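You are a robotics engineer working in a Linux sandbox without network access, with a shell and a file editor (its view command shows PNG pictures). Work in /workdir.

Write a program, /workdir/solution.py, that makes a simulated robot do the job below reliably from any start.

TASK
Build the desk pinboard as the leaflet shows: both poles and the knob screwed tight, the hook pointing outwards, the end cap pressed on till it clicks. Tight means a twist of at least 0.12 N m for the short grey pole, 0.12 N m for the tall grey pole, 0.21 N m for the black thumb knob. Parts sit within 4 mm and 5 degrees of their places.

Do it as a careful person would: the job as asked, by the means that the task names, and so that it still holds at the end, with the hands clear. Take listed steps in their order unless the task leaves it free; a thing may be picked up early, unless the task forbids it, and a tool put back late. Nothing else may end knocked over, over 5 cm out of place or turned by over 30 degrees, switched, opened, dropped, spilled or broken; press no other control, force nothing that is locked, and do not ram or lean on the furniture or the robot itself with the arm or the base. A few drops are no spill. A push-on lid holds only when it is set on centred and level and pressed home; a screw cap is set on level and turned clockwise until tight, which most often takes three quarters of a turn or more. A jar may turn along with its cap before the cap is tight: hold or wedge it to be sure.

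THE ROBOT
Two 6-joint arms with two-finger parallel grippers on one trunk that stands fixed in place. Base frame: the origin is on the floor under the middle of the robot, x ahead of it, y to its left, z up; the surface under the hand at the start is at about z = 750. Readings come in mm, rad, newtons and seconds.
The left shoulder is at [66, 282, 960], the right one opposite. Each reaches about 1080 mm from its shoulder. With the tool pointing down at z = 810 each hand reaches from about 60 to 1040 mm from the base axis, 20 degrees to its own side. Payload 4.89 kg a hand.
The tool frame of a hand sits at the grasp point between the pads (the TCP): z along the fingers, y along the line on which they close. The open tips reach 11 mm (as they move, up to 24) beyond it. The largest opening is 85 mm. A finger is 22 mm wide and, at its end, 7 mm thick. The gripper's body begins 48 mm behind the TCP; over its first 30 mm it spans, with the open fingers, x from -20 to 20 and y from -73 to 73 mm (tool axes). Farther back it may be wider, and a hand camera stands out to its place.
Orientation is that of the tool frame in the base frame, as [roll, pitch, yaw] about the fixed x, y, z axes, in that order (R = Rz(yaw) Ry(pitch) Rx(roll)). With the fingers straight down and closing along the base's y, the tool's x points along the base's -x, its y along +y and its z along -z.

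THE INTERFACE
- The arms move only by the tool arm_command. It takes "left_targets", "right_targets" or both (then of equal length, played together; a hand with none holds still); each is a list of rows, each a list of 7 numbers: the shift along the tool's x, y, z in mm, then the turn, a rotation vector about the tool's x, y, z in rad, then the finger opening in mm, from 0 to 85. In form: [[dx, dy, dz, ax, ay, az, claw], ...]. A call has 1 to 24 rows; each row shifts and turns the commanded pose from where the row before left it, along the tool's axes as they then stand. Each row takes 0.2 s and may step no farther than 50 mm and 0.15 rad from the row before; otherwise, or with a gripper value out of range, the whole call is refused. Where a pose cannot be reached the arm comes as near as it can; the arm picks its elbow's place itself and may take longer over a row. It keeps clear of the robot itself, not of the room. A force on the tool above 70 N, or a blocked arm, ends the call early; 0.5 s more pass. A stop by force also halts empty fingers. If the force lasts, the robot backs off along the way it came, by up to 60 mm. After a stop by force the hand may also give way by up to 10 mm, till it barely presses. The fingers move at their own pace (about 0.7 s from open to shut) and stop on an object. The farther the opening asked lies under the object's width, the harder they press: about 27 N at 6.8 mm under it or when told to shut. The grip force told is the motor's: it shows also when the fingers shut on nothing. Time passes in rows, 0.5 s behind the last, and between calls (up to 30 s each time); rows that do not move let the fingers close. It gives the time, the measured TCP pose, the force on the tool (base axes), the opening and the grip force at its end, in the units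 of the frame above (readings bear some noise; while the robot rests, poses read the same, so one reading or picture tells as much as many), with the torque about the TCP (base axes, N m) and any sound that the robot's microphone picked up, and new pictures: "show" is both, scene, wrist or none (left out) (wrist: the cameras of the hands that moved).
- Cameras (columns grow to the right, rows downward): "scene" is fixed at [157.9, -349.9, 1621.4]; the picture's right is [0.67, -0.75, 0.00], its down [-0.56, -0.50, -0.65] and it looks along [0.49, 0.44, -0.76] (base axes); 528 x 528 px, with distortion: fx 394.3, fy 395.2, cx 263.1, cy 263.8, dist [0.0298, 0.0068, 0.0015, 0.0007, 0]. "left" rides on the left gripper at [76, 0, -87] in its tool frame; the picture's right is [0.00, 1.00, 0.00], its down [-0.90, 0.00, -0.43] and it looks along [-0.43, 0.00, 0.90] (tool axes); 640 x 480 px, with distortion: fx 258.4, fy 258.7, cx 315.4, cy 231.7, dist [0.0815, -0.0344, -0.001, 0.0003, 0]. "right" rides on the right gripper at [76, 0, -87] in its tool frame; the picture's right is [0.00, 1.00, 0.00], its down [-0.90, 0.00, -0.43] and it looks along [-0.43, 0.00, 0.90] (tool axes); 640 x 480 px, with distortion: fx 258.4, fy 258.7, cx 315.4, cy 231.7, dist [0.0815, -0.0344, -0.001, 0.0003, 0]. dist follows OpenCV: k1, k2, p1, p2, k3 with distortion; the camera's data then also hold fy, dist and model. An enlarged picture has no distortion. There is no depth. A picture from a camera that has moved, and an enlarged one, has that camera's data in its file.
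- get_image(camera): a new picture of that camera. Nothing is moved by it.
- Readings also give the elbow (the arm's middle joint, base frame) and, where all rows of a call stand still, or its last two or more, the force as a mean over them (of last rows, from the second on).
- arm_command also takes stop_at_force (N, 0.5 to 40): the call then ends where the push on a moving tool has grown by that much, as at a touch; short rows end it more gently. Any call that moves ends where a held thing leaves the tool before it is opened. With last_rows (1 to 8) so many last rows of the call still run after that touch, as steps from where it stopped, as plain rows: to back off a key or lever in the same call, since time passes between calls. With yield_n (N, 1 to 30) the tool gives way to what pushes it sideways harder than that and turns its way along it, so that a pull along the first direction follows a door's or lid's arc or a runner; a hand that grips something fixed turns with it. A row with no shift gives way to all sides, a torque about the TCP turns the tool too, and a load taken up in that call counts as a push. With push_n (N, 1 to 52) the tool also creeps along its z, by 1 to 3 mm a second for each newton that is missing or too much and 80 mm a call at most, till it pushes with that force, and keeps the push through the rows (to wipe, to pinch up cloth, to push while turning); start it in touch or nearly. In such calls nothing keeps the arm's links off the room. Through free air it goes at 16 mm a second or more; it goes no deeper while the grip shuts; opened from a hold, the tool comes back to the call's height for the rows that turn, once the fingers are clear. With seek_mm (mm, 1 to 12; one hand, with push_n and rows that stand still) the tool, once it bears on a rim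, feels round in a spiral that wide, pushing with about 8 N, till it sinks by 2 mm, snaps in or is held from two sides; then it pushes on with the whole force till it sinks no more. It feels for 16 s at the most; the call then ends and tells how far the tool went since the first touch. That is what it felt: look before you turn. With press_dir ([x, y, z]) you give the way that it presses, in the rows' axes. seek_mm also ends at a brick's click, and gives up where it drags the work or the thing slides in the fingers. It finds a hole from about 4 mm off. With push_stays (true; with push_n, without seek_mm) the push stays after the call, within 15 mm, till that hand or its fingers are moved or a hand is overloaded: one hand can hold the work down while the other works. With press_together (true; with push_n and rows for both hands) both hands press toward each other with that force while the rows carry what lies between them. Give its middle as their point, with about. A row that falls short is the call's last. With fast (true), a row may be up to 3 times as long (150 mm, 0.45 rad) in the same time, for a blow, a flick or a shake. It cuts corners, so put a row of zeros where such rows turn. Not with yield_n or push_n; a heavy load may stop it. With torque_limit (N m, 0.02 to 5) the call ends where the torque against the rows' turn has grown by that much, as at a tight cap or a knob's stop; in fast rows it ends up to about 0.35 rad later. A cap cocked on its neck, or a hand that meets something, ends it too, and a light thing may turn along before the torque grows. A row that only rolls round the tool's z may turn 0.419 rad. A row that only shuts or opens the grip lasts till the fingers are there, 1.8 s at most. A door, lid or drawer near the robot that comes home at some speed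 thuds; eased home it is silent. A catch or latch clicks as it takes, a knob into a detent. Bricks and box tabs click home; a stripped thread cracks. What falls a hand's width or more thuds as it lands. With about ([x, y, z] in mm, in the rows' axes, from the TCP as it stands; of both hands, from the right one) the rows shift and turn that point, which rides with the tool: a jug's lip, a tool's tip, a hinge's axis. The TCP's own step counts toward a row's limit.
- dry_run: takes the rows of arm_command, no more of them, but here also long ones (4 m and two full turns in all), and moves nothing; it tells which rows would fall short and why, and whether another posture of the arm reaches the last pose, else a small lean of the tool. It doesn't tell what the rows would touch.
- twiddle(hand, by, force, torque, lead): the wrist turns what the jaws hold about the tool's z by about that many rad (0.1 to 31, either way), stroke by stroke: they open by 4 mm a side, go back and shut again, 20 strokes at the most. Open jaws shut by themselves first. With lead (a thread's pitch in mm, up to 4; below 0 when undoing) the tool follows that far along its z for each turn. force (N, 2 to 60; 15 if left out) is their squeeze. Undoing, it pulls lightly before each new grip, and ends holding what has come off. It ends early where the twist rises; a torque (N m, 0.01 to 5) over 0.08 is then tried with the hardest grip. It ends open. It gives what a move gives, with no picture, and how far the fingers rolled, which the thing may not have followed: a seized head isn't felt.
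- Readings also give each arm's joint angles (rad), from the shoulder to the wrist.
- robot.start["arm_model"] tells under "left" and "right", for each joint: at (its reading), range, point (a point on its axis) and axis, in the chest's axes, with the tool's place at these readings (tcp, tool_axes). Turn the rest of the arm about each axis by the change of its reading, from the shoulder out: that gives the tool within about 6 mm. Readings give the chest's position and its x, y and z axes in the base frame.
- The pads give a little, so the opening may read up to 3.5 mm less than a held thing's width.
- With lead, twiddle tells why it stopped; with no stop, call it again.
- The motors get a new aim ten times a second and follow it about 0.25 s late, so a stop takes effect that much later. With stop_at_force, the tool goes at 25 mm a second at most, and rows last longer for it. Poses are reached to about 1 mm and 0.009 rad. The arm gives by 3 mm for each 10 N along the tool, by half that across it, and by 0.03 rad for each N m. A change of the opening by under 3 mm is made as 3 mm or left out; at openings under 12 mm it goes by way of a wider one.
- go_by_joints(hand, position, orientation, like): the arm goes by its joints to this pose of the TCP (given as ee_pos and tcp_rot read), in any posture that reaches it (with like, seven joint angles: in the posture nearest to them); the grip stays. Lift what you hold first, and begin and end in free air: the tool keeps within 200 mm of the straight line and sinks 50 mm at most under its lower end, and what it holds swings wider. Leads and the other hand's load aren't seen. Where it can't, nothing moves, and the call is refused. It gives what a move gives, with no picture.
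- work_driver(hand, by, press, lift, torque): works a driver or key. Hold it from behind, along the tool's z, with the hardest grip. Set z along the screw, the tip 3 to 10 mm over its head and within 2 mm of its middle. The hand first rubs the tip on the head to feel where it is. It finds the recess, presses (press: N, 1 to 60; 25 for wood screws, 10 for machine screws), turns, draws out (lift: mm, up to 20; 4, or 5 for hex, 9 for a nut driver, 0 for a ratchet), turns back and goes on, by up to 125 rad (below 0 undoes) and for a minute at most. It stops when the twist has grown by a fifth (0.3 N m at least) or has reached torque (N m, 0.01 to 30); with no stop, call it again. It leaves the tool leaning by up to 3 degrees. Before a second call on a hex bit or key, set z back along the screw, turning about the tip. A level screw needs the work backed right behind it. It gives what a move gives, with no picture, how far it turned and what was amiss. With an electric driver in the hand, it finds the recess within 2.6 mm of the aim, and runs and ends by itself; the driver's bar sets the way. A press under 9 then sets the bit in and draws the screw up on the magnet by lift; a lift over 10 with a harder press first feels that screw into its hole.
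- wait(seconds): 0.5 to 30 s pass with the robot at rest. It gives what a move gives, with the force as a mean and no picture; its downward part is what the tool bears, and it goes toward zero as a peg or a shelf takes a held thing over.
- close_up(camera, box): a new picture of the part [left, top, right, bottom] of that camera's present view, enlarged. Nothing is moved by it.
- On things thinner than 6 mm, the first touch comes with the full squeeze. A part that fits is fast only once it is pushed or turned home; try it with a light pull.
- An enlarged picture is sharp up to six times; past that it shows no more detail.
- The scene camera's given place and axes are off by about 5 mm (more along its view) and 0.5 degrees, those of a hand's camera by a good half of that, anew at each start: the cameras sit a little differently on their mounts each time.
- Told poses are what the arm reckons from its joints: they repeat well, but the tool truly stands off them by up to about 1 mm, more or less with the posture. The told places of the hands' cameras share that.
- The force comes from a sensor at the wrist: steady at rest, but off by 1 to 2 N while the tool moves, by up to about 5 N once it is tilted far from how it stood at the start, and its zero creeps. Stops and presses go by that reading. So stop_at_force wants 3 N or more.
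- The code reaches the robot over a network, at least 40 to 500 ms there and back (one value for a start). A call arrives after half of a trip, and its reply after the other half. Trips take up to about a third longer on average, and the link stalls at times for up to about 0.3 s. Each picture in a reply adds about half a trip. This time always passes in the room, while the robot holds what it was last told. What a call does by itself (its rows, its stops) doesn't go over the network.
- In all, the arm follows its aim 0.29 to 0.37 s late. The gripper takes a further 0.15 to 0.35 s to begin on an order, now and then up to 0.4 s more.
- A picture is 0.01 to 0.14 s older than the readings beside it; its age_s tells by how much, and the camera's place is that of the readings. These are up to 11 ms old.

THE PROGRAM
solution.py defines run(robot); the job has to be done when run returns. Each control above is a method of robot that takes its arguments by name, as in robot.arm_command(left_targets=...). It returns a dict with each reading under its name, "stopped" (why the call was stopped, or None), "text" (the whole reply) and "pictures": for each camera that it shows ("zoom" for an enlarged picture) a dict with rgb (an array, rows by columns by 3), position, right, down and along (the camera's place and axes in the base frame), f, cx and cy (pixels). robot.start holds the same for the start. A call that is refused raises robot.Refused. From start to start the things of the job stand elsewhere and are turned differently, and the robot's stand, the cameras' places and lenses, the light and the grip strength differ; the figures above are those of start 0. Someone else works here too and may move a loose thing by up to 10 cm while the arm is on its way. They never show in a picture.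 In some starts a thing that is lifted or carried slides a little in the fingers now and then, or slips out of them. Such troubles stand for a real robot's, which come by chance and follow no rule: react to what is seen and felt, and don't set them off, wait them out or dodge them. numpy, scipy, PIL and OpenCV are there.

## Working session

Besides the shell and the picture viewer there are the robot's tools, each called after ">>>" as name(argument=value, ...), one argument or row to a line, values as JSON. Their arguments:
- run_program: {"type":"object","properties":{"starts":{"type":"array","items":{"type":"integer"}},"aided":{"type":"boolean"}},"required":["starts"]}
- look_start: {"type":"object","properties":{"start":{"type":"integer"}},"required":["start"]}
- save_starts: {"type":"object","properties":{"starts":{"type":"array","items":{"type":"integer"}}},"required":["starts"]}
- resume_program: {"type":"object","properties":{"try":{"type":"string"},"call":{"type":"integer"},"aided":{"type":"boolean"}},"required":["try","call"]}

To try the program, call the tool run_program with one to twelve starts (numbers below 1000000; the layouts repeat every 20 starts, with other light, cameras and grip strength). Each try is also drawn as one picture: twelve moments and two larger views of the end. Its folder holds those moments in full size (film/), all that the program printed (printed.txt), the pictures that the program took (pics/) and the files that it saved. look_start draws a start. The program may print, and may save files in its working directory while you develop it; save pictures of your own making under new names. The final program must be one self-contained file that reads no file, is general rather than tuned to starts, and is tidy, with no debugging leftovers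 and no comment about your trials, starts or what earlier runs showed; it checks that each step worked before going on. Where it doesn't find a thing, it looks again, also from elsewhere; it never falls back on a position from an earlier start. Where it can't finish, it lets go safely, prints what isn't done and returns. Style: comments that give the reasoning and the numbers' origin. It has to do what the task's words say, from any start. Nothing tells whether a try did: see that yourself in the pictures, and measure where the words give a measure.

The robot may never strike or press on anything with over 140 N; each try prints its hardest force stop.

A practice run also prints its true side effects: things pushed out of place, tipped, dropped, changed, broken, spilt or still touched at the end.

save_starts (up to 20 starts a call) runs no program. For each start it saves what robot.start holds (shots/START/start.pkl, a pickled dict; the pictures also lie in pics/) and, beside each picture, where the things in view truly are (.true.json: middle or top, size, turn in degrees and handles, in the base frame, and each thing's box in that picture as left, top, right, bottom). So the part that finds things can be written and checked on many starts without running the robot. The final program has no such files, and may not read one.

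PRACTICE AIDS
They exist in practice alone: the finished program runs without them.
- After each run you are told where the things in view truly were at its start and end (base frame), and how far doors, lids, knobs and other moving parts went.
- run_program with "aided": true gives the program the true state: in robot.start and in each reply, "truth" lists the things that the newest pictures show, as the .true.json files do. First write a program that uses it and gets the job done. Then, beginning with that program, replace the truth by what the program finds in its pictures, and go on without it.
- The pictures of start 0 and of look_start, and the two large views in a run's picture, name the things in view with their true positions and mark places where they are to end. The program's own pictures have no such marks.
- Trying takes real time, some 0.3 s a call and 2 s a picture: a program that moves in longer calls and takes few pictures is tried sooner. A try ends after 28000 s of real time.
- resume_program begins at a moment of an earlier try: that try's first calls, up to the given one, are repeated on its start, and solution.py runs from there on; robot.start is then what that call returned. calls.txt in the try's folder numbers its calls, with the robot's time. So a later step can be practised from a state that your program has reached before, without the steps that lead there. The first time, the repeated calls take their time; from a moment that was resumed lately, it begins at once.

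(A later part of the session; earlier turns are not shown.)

View /workdir/pics/a.png

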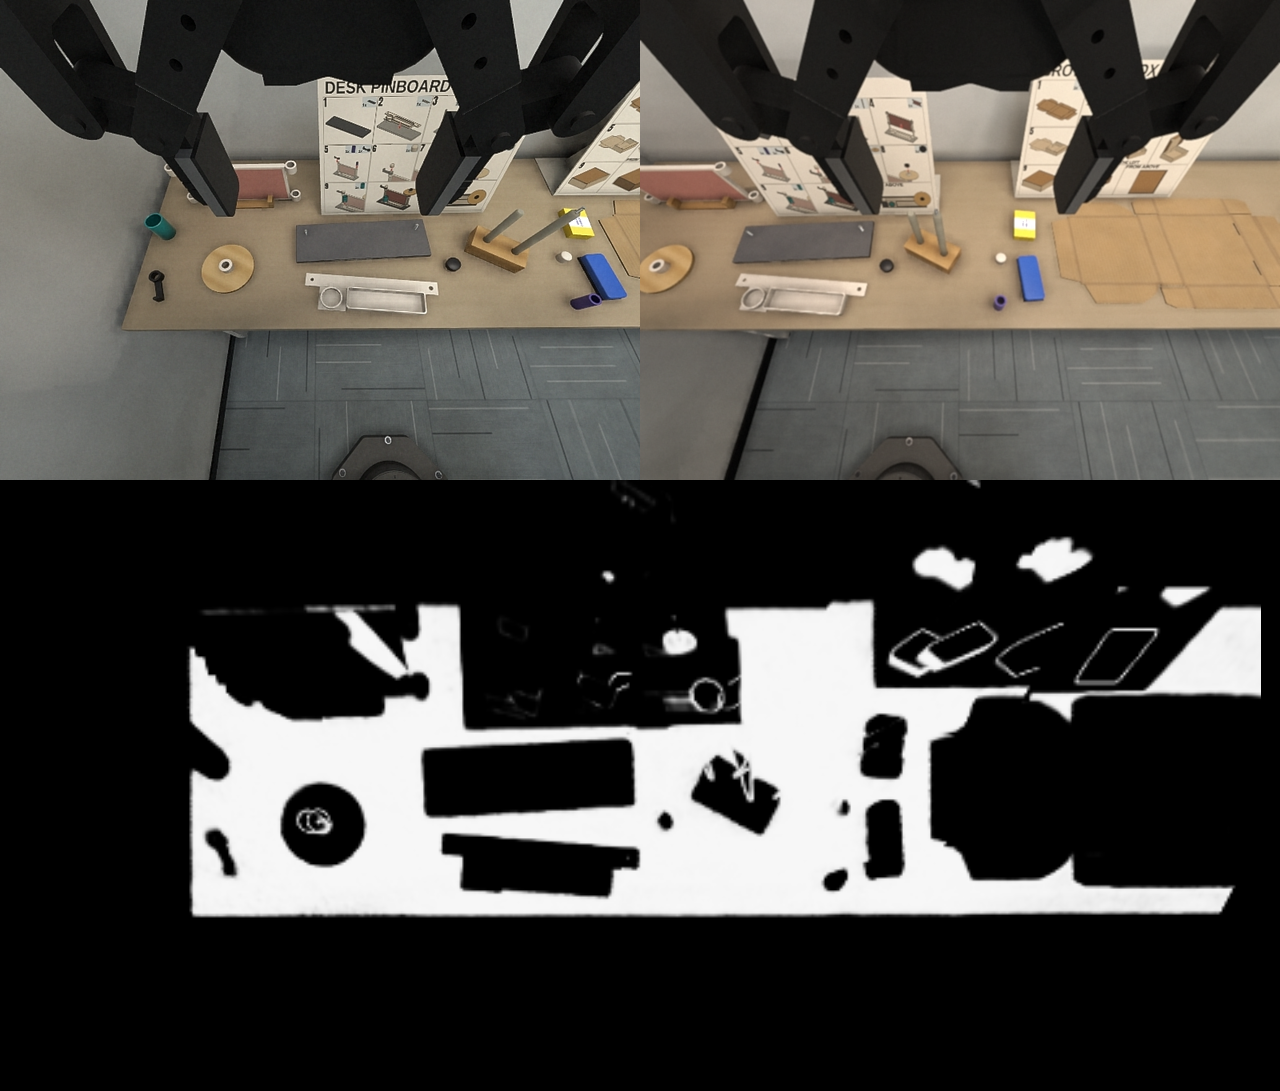

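```bash
cd /workdir && ls && wc -l src/*.py
```

```text
build.sh
dev
pics
runs
shots
solution.py
src
start0
tab.py
   226 src/10_geometry.py
    78 src/20_parts.py
   181 src/25_kit.py
   250 src/30_fit.py
   206 src/40_arm.py
   217 src/45_scan.py
   128 src/50_plan.py
   187 src/55_desk.py
   207 src/58_survey.py
    81 src/62_witness.py
   120 src/65_fork.py
   471 src/70_build.py
  2352 total
```

```bash
cd /workdir && cat src/10_geometry.py src/20_parts.py src/25_kit.py
```

```text
import math
from collections import namedtuple
from contextlib import suppress
from copy import copy
from functools import lru_cache, partial
from itertools import combinations, islice, product

import cv2
import numpy as np
from scipy.ndimage import uniform_filter
from scipy.spatial.distance import cdist
from scipy.spatial.transform import Rotation

# ======================================================================================
# Frames. Lengths are in mm, angles in rad; a pose is a 4 x 4 matrix.
# ======================================================================================

UP = np.array([0.0, 0.0, 1.0])
DOWN = np.diag([-1.0, 1.0, -1.0])   # tool: fingers down, camera on the robot's side
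TABLE = 750.0                       # height of the desk top, from the task


def turn(x=0.0, y=0.0, z=0.0):
    """The rotation matrix of the rotation vector (x, y, z)."""
    return cv2.Rodrigues(np.array([x, y, z], float))[0]


def frame(place=(0, 0, 0), axes=None):
    pose = np.eye(4)
    pose[:3, 3] = place
    if axes is not None:
        pose[:3, :3] = axes
    return pose


inverse = np.linalg.inv


def apply(pose, points):
    return np.asarray(points, float) @ pose[:3, :3].T + pose[:3, 3]


def shifted(pose, by):
    return frame(by) @ pose


def raised(pose, by):
    return shifted(pose, by * UP)


def twist(step):
    """The pose that shifts by step[:3] and turns by step[3:]."""
    return frame(step[:3], turn(*step[3:]))


def rotvec(axes):
    return Rotation.from_matrix(axes).as_rotvec()


def heading(pose):
    return math.atan2(pose[1, 0], pose[0, 0])


def unit(vector):
    return vector / np.linalg.norm(vector, axis=-1, keepdims=True)


# ======================================================================================
# Solids: every thing is a few boxes and upright tubes in a frame of its own.
# ======================================================================================

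class Box:
    def __init__(self, xs, ys, zs, colour=None, edges=True):
        self.low, self.high = np.sort(np.array([xs, ys, zs], float), axis=1).T
        self.colour, self.edges = colour, edges

    def distance(self, points):
        """Signed distance of the points from the solid."""
        over = np.maximum(self.low - points, points - self.high)
        return np.linalg.norm(np.maximum(over, 0), axis=-1) + np.minimum(over.max(-1), 0)

    def blocks(self, points, rays):
        """Whether the solid lies on the way from each point to point + ray."""
        rays = np.where(np.abs(rays) < 1e-9, 1e-9, rays)
        a, b = (self.low - points) / rays, (self.high - points) / rays
        return np.maximum(np.minimum(a, b).max(-1), 0) < np.minimum(np.maximum(a, b).min(-1), 1)

    def outline(self, eye, step):
        """Points on the edges that may show in a picture, each with the edge's direction."""
        for axis in range(3):
            i, j = (axis + 1) % 3, (axis + 2) % 3
            for a in (self.low[i], self.high[i]):
                for b in (self.low[j], self.high[j]):
                    start, end = self.low.copy(), self.high.copy()
                    start[i] = end[i] = a
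                    start[j] = end[j] = b
                    yield line_points(start, end, step)

    def skin(self, step):
        """Points all over the surface, about step apart."""
        ticks = (np.linspace(a, b, math.ceil((b - a) / step) + 1) for a, b in zip(self.low, self.high))
        points = np.array(list(product(*ticks)))
        return points[self.distance(points) > -1e-6]


class Tube:
    def __init__(self, radius, zs, colour=None, bore=0.0, at=(0, 0), edges=True):
        self.low = np.array([*np.subtract(at, radius), zs[0]], float)
        self.high = np.array([*np.add(at, radius), zs[1]], float)
        self.radius, self.bore, self.colour, self.edges = radius, bore, colour, edges

    @property
    def at(self):
        return self.low[:2] + self.radius

    def distance(self, points):
        r = np.linalg.norm(points[..., :2] - self.at, axis=-1)
        across = np.maximum(r - self.radius, self.bore - r) if self.bore else r - self.radius
        along = np.maximum(self.low[2] - points[..., 2], points[..., 2] - self.high[2])
        return (np.hypot(np.maximum(across, 0), np.maximum(along, 0))
                + np.minimum(np.maximum(across, along), 0))

    def blocks(self, points, rays):
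        start, way = points[:, :2] - self.at, rays[:, :2]
        square = (way ** 2).sum(-1) + 1e-12
        nearest = -(start * way).sum(-1) / square
        miss = (start ** 2).sum(-1) - nearest ** 2 * square
        half, half_bore = (np.sqrt(np.maximum(r * r - miss, 0) / square)
                           for r in (self.radius, self.bore))
        rise = np.where(np.abs(rays[:, 2]) < 1e-9, 1e-9, rays[:, 2])
        a, b = (self.low[2] - points[:, 2]) / rise, (self.high[2] - points[:, 2]) / rise
        first = np.maximum(np.maximum(np.minimum(a, b), nearest - half), 0)
        last = np.minimum(np.minimum(np.maximum(a, b), nearest + half), 1)
        through_bore = (first >= nearest - half_bore) & (last <= nearest + half_bore)
        return (first < last) & ~through_bore

    def outline(self, eye, step):
        for radius in filter(None, (self.radius, self.bore)):
            count = max(12, int(2 * math.pi * radius / step))
            angle = np.arange(count) * 2 * math.pi / count
            out = np.c_[np.cos(angle), np.sin(angle), np.zeros(count)]
            for z in (self.low[2], self.high[2]):
                yield out * radius + [*self.at, z], np.cross(UP, out)
        to_eye = eye[:2] - self.at
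        if np.linalg.norm(to_eye) > 1.5 * self.radius:
            for side in (-1, 1):
                angle = (math.atan2(to_eye[1], to_eye[0])
                         + side * math.acos(self.radius / np.linalg.norm(to_eye)))
                x, y = self.at + self.radius * np.array([math.cos(angle), math.sin(angle)])
                yield line_points(np.array([x, y, self.low[2]]),
                                  np.array([x, y, self.high[2]]), step)

    def skin(self, step):
        angles = np.linspace(0, 2 * math.pi, max(8, int(2 * math.pi * self.radius / step)), False)
        levels = np.linspace(self.low[2], self.high[2], math.ceil((self.high - self.low)[2] / step) + 1)
        return np.array([[*(self.at + self.radius * np.array([math.cos(a), math.sin(a)])), z]
                         for a, z in product(angles, levels)])


class Balls:
    """A chain of balls, for an arm's links."""

    def __init__(self, centres, radii):
        self.centres, self.radii = centres, radii
        self.low, self.high = (centres - radii[:, None]).min(0), (centres + radii[:, None]).max(0)

    def distance(self, points):
        return (cdist(points, self.centres) - self.radii).min(1)

    def blocks(self, points, rays):
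        to_centres = self.centres - points[:, None]
        shares = np.clip(np.einsum("ijk,ik->ij", to_centres, rays) / (rays ** 2).sum(1)[:, None], 0, 1)
        return (np.linalg.norm(to_centres - shares[..., None] * rays[:, None], axis=2) < self.radii).any(1)


def line_points(start, end, step):
    """Points along a line, none within 2 mm of its ends, where corners are rounded."""
    length = np.linalg.norm(end - start)
    along = np.linspace(2, length - 2, int(max(length - 4, 0) / step))
    way = (end - start) / max(length, 1e-9)
    return start + along[:, None] * way, np.tile(way, (len(along), 1))


def moved(solid, by):
    solid = copy(solid)
    solid.low, solid.high = solid.low + by, solid.high + by
    return solid


def hull(solids):
    """The box round all the solids."""
    return Box(*zip(np.min([s.low for s in solids], 0), np.max([s.high for s in solids], 0)))


def cube(middle, reach):
    """The corners of a cube."""
    return middle + reach * np.array(list(product((-1, 1), repeat=3)))


def skin(solids, step):
    return np.vstack([solid.skin(step) for solid in solids])


def gaps(points, radii, bodies, within):
    """The room between balls at the points and each body, a (pose, solids) pair, near them."""
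    result = [within]
    for pose, solids in bodies:
        local = apply(inverse(pose), points)
        near = hull(solids).distance(local) - radii < within
        if near.any():
            result.append(min((solid.distance(local[near]) - radii[near]).min() for solid in solids))
    return np.minimum(result, within)


def hidden(points, eye, bodies):
    """Which points one of the bodies hides from the eye."""
    rays = eye - points
    points = points + 0.4 * unit(rays)   # off the surface that they lie on
    result = np.zeros(len(points), bool)
    for pose, solids in bodies:
        local, local_rays = apply(inverse(pose), points), rays @ pose[:3, :3]
        if len(solids) == 1 or hull(solids).blocks(local, local_rays).any():
            for solid in solids:
                result |= solid.blocks(local, local_rays)
    return result


# ======================================================================================
# The kit, as measured in calibrated close-ups. The base's frame is the pinboard's: its
# origin lies on the desk midway between the studs, x runs from the short pole to the tall
# one and y to the back. The other parts have their origin under their holes.
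# ======================================================================================

STUD = 135.0   # half the distance between the studs


def stud(x, foot, top):
    """An M6 stud with its chamfered end."""
    return [Tube(3, (foot, top - 0.6), at=(x, 0)), Tube(2.4, (top - 0.01, top), at=(x, 0))]


def pole(length):
    """A pole of 16 mm, chamfered to 11 mm at its top, with the threaded hole in its foot."""
    return [Tube(8, (0, length - 3), "grey"), Tube(5.5, (length - 0.01, length)), Tube(3.3, (0, 0.01))]


# Only the base's upper edges count: the lower ones drown in its shadow.
BASE = [Box((-159.7, 159.7), (-73, 26.4), (0, 13.6), "slate", edges=False),
        Box((-159.7, 159.7), (-73, 26.4), (13.59, 13.6)),
        *stud(-STUD, 14, 31), *stud(STUD, 14, 31)]
LEDGE = [Box((-150, 150), (-14.9, 14.9), (0, 3.9), "cream"),
         Tube(4, (3.99, 4), at=(-STUD, 0)), Tube(5, (3.99, 4), at=(STUD, 0)),
         Box((-116, -55), (-67.2, -14.9), (0, 3.9), "cream"),
         Tube(24, (4, 14), "cream", bore=21, at=(-88, -41)),
         Box((-54.8, 114.8), (-62.9, -15.3), (0, 19.6), "cream")]
SHORT_POLE = pole(145)
TALL_POLE = pole(187.5) + stud(0, 187.5, 201.5)
PANEL = [Box((-119, 119), (-6, 6), (0, 119.5), "cream", edges=False),   # its edges are rounded
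         Box((-114.6, 114.6), (-6.05, 6.05), (6, 113.8), "pink"),
         *(Tube(12.5, zs, "cream", bore=8.6, at=(x, 0))
           for x in (-STUD, STUD) for zs in ((0, 18), (102, 120)))]
SPACER = [Tube(12, (0, 45.2), "purple", bore=8.6)]
HOOK = [Tube(13.5, (0, 15), "black", bore=8.6),
        Box((-59.7, -12), (-6.3, 6.3), (0.5, 7.1), "black"),
        Box((-59.7, -53.8), (-6.3, 6.3), (7.1, 21.1), "black")]
CAP = [Tube(11.9, (0, 16.8), "cream", bore=8.2), Tube(8.8, (12, 19.5), "cream", edges=False)]
SHELF = [Tube(60, (0, 8), "wood", bore=8.6), Tube(15, (8, 23), "cream", bore=8.6)]
KNOB = [Tube(15.7, (6.2, 18.2), "black"), Tube(11, (0, 6.2), "black"),
        Tube(9, (18.2, 20.5), "black", edges=False)]
CUP = [Tube(20, (2, 62), "teal", bore=17), Tube(17, (0, 3), "teal", edges=False)]


# What else stands on the desk. The leaflet is a board that leans back by 0.31 rad on a foot.
POLE_BLOCK = [Box((-60, 60), (-30, 30), (0, 36), "wood")]
PANEL_REST = [Box((-76, 76), (-28, 28), (0, 28), "wood")]
LEAFLET = [Box((-210, 210), (0, 0.01), (0, 305)), Box((-210, 210), (0, 4), (0, 200), "cream", edges=False),
           Box((-210, 210), (4, 130), (0, 45), edges=False)]
WIPER = [Box((-52, 52), (-22, 22), (0, 21), "blue")]
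CARDS = [Box((-38, 38), (-25, 25), (0, 20), "yellow")]


def tip_reach(opening):
    """How far the finger tips stand beyond the TCP: 24 mm when shut, 11 mm when open.

    The fingers swing on links of 57 mm, which stand straight at an opening of 12 mm.
    """
    return 24.2 - 57 + math.sqrt(57 ** 2 - (opening / 2 - 6) ** 2)


def gripper(opening):
    """The gripper's solids in the tool's frame, as the other hand's camera shows them."""
    half, tip = opening / 2, tip_reach(opening)
    solids = [Tube(39, (-190, -98)), Box((-20, 20), (-42, 42), (-100, -48)),
              Box((-56, -30), (-19, 19), (-122, -80))]
    for side in (-1, 1):
        solids += [Box((-11, 11), (side * half, side * (half + 7.5)), (tip - 38, tip)),
                   Box((-11, 11), (side * half, side * (half + 14)), (tip - 38, tip - 8)),
                   Box((-14, 14), (side * half, side * (half + 30)), (tip - 54, tip - 40)),
                   Box((-20, 20), (side * min(half, 0.55 * half + 3), side * (0.45 * half + 54)),
                       (-98, tip - 50))]
    return solids


CAMERA_HOUSING = Box((38, 98), (-14, 14), (-125, -82))


UPRIGHT = np.eye(4)
IN_HOLDER = frame((0, 0, 6))   # the block and the rest carry poles and panel 6 mm over the desk
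ALL_ROUND = np.radians(range(0, 360, 10))
POLES = (SHORT_POLE, TALL_POLE)


class Thing:
    """Something on the desk; its pose is None till it has been found.

    rests: the ways in which it is set out on the desk. yaws: how it may be turned then.
    """

    def __init__(self, name, solids, spins=1, rests=(UPRIGHT,), yaws=ALL_ROUND):
        self.name, self.solids, self.rests, self.yaws, self.pose = name, solids, rests, yaws, None
        self.astray = False   # whether it may have fallen, and lie anyhow
        self.hull = hull(solids)
        self.middle, self.size = (self.hull.low + self.hull.high) / 2, self.hull.high - self.hull.low
        # The turns about its z that leave it looking the same.
        self.spins = [frame(axes=turn(z=2 * math.pi * k / spins)) for k in range(spins)]
        self.round = spins > 2

    @property
    def body(self):
        return self.pose, self.solids

    def bulk(self):
        return self.size[0] * self.size[1], self.size[2]

    def yaw_shows(self, pose):
        return not self.round or abs(pose[2, 2]) < 0.9

    def centred(self, place, axes):
        """Its pose with its middle at this place."""
        return frame(place - axes @ self.middle, axes)

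    def lowest(self, pose):
        return apply(pose, skin(self.solids, 4))[:, 2].min()

    def reversed(self, pose):
        """The pose after half a turn about the upright through its middle."""
        return self.centred(apply(pose, self.middle), turn(z=math.pi) @ pose[:3, :3])

    def upended(self, pose):
        """The pose with its top and its foot swapped."""
        return pose @ self.centred(self.middle, turn(x=math.pi))


def bystanders():
    """What stands on the desk beside the kit. Leaflets are set up to be read from the front."""
    leaflets = [Thing("leaflet", LEAFLET, 1, [frame(axes=turn(x=-0.31))], np.radians(range(-120, -59, 5)))
                for _ in range(2)]
    return leaflets + [Thing("wiper", WIPER, 2), Thing("cards", CARDS, 2)]


# A way to hold a part: the pads close on `width` mm, about the upright line through (x, y),
# with their ends no lower than `floor`. At heading 0 they close along the part's y.
Hold = namedtuple("Hold", "x y floor width heading")

# Where a part meets the end of a pole or stud: the point of the part that has to be lined
# up, and how high over its place the part is then.
Gate = namedtuple("Gate", "point height")


class Part(Thing):
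    """place: its origin on the pinboard. twist: what the task calls tight, in N m.
    proud: how high over its place it may come to rest before it is screwed or pressed home.
    sight: how high over its first gate it waits, so that the rim under it stays in view.
    mouth: the height and the radius of a hole that tells its two ends apart."""

    def __init__(self, name, solids, place, gates, holds, spins=24, twist=0.0, proud=0.0, sight=25.0, mouth=None):
        super().__init__(name, solids, spins)
        self.place, self.holds, self.twist, self.proud, self.mouth = frame(place), holds, twist, proud, mouth
        self.gates = gates if isinstance(gates, list) else [Gate((0, 0, 0), gates)]
        self.over = self.gates[0].height + sight
        self.fits = self.spins if self.round else self.spins[:1]
        if solids in POLES + (PANEL,):
            self.rests = [] if self.round else [IN_HOLDER]   # the poles are looked for in their block
        if solids in (SPACER, PANEL):   # their ends are alike
            self.spins = self.spins + [self.upended(spin) for spin in self.spins]
        # How it may be tipped after a fall. The knob also rests on both its rims, at 0.9 rad.
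        self.tips = ([turn(y=angle) for angle in (0, math.pi / 2, math.pi, 0.9)] if self.round
                     else [turn(x=k * math.pi / 2) for k in range(4)])

    def fallen(self):
        return self.pose[2, 2] < 0.9

    def fitting(self, pose):
        """This pose, and all that would do as well."""
        return [pose @ spin for spin in self.fits]

    def wide(self, width):
        """The opening with which the fingers come down round it; where it fell, room may be scarce."""
        return min(width + (12 if self.astray else 22), 85)

    def rims(self, goal):
        """The middles of the rims that the part first goes over, when its place is the goal."""
        gate = self.gates[0]
        points = [(-STUD, 0, 0), (STUD, 0, 0)] if self.solids is LEDGE else [gate.point]
        return apply(raised(goal, gate.height), points)

    def lookalikes(self, pose):
        """The poses that look much like this one from afar."""
        if self.solids in POLES:
            return [end @ frame(along * UP) for end in (pose, self.upended(pose)) for along in (0, -20, 20)]
        if self.solids in (LEDGE, PANEL):   # a slender part shows how it runs
            turns = [pose[:3, :3] @ turn(z=end) @ tip for end in (0, math.pi) for tip in self.tips]
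        else:
            turns = [turn(z=yaw) @ tip for tip in self.tips for yaw in ALL_ROUND[::3 if self.yaw_shows(tip) else 36]]
        return [self.centred(apply(pose, self.middle), axes) for axes in turns]

    def pinches(self):
        """The lines along which the pads can close on the fallen part: a point, a direction, the width."""
        axes, length = self.pose[:3, :3], self.size[2]
        if self.solids is HOOK:
            return zip([(-23.1, 0, 7.5), (0, 0, 7.5), (0, 0, 7.5)], axes.T, (73.2, 27, 15))
        if not self.round or self.solids is SHELF:
            return []
        across = np.cross(UP, axes[:, 2]) + 0.01 * axes[:, 1]
        heights = [0.57 * length] + [share * length for share in (0.2, 0.38, 0.8) if length > 40]
        lines = [((0, 0, height), unit(across), self.holds[0].width) for height in heights]
        return lines + [(self.middle, axes[:, 2], length)] * int(length < 70)

    def grips(self):
        """(cost, width, the tool's pose in the part's frame) for all ways to grip the part as it lies.

        A part that is to be screwed is best held along its axis, since it needs no new grip then.
        A fallen one can be stood up by a hand that leans one way as it takes it, and then the other way.
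        """
        if not self.fallen():
            for hold, lean in product(self.holds, LEANS):
                yield abs(lean) * (3 if self.twist else 1), hold.width, grip_pose(hold, lean)
            return
        ground = max(self.lowest(self.pose), TABLE) + 1.5
        for point, way, width in self.pinches():
            x, y, z = apply(self.pose, point)
            for floor, side, lean in product({max(ground, z - 12), max(ground, z - 6)}, (-1, 1), LEANS):
                if abs(way[2]) < 0.3:
                    hold = Hold(x, y, floor, width, math.atan2(way[1], way[0]) + side * math.pi / 2)
                    # Deep in the pads and just over its middle, a part is held most safely.
                    price = (floor - ground) / 30 + abs(point[2] / self.size[2] - 0.57)
                    yield price, width, inverse(self.pose) @ grip_pose(hold, lean)


LEANS = np.radians([0, 10, -10, 20, -20, 30, -30, 40, -40, 50, -50])


def kit():
    """The parts in the leaflet's order."""
    half, quarter = math.pi, math.pi / 2
    hook_holds = [Hold(0, 0, 2.5, 27, side + off) for side in (0, half) for off in (0, -0.35, 0.35)]
    hook_holds += [Hold(-23.1, 0, 2.5, 73.2, side) for side in (quarter, -quarter)]
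    rings = [Gate((STUD, 0, 0), 187.5), Gate((-STUD, 0, 0), 145),
             Gate((STUD, 0, 102), 85.5), Gate((-STUD, 0, 102), 43)]
    return [
        # The ledge's holes have 1 and 2 mm of play, so it is lined up at a third of the way between them.
        Part("ledge", LEDGE, (0, 0, 14), [Gate((-STUD / 3, 0, 0), 17)],
             [Hold(0, -39, 6, 48, 0), Hold(30, -39, 6, 48, half)], 1, sight=55),
        Part("short pole", SHORT_POLE, (-STUD, 0, 18), 13, [Hold(0, 0, 115, 16, 0)], twist=0.12, proud=7,
             mouth=(0, 3.3)),
        Part("tall pole", TALL_POLE, (STUD, 0, 18), 13, [Hold(0, 0, 158, 16, 0)], twist=0.12, proud=7),
        Part("panel", PANEL, (0, 0, 18), rings, [Hold(-30, 0, 88, 12, side) for side in (0, half)], 2),
        Part("spacer", SPACER, (STUD, 0, 138), 67.5, [Hold(0, 0, 20, 24, 0)]),
        Part("hook", HOOK, (-STUD, 0, 138), 25, hook_holds, 1),
        Part("end cap", CAP, (-STUD, 0, 154), 9, [Hold(0, 0, 3, 24, 0)], proud=5, mouth=(0, 8.2)),
        Part("shelf", SHELF, (STUD, 0, 183), 22.5, [Hold(0, 0, 10, 30, 0)]),
        Part("knob", KNOB, (STUD, 0, 206), 13.5, [Hold(0, 0, 4, 31, 0)], twist=0.21, proud=7),
        Part("cup", CUP, (-88, -41, 18), 10, [Hold(0, 0, 34, 40, 0)], mouth=(62, 17)),
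    ]


def grip_pose(hold, lean):
    """The tool's pose in the part's frame; it leans about the line on which the pads close."""
    axes = turn(z=hold.heading) @ DOWN @ turn(y=lean)
    tip = tip_reach(hold.width)
    # A leaning pad is shifted toward its low corner, so that it still covers a low part.
    on_line = np.array([-8 * math.sin(lean), 0, tip - 6])
    low_corner = np.array([-11 * np.sign(math.sin(lean)), 0, tip])
    return frame((*(np.array([hold.x, hold.y]) - (axes @ on_line)[:2]),
                  hold.floor - (axes @ low_corner)[2]), axes)
```

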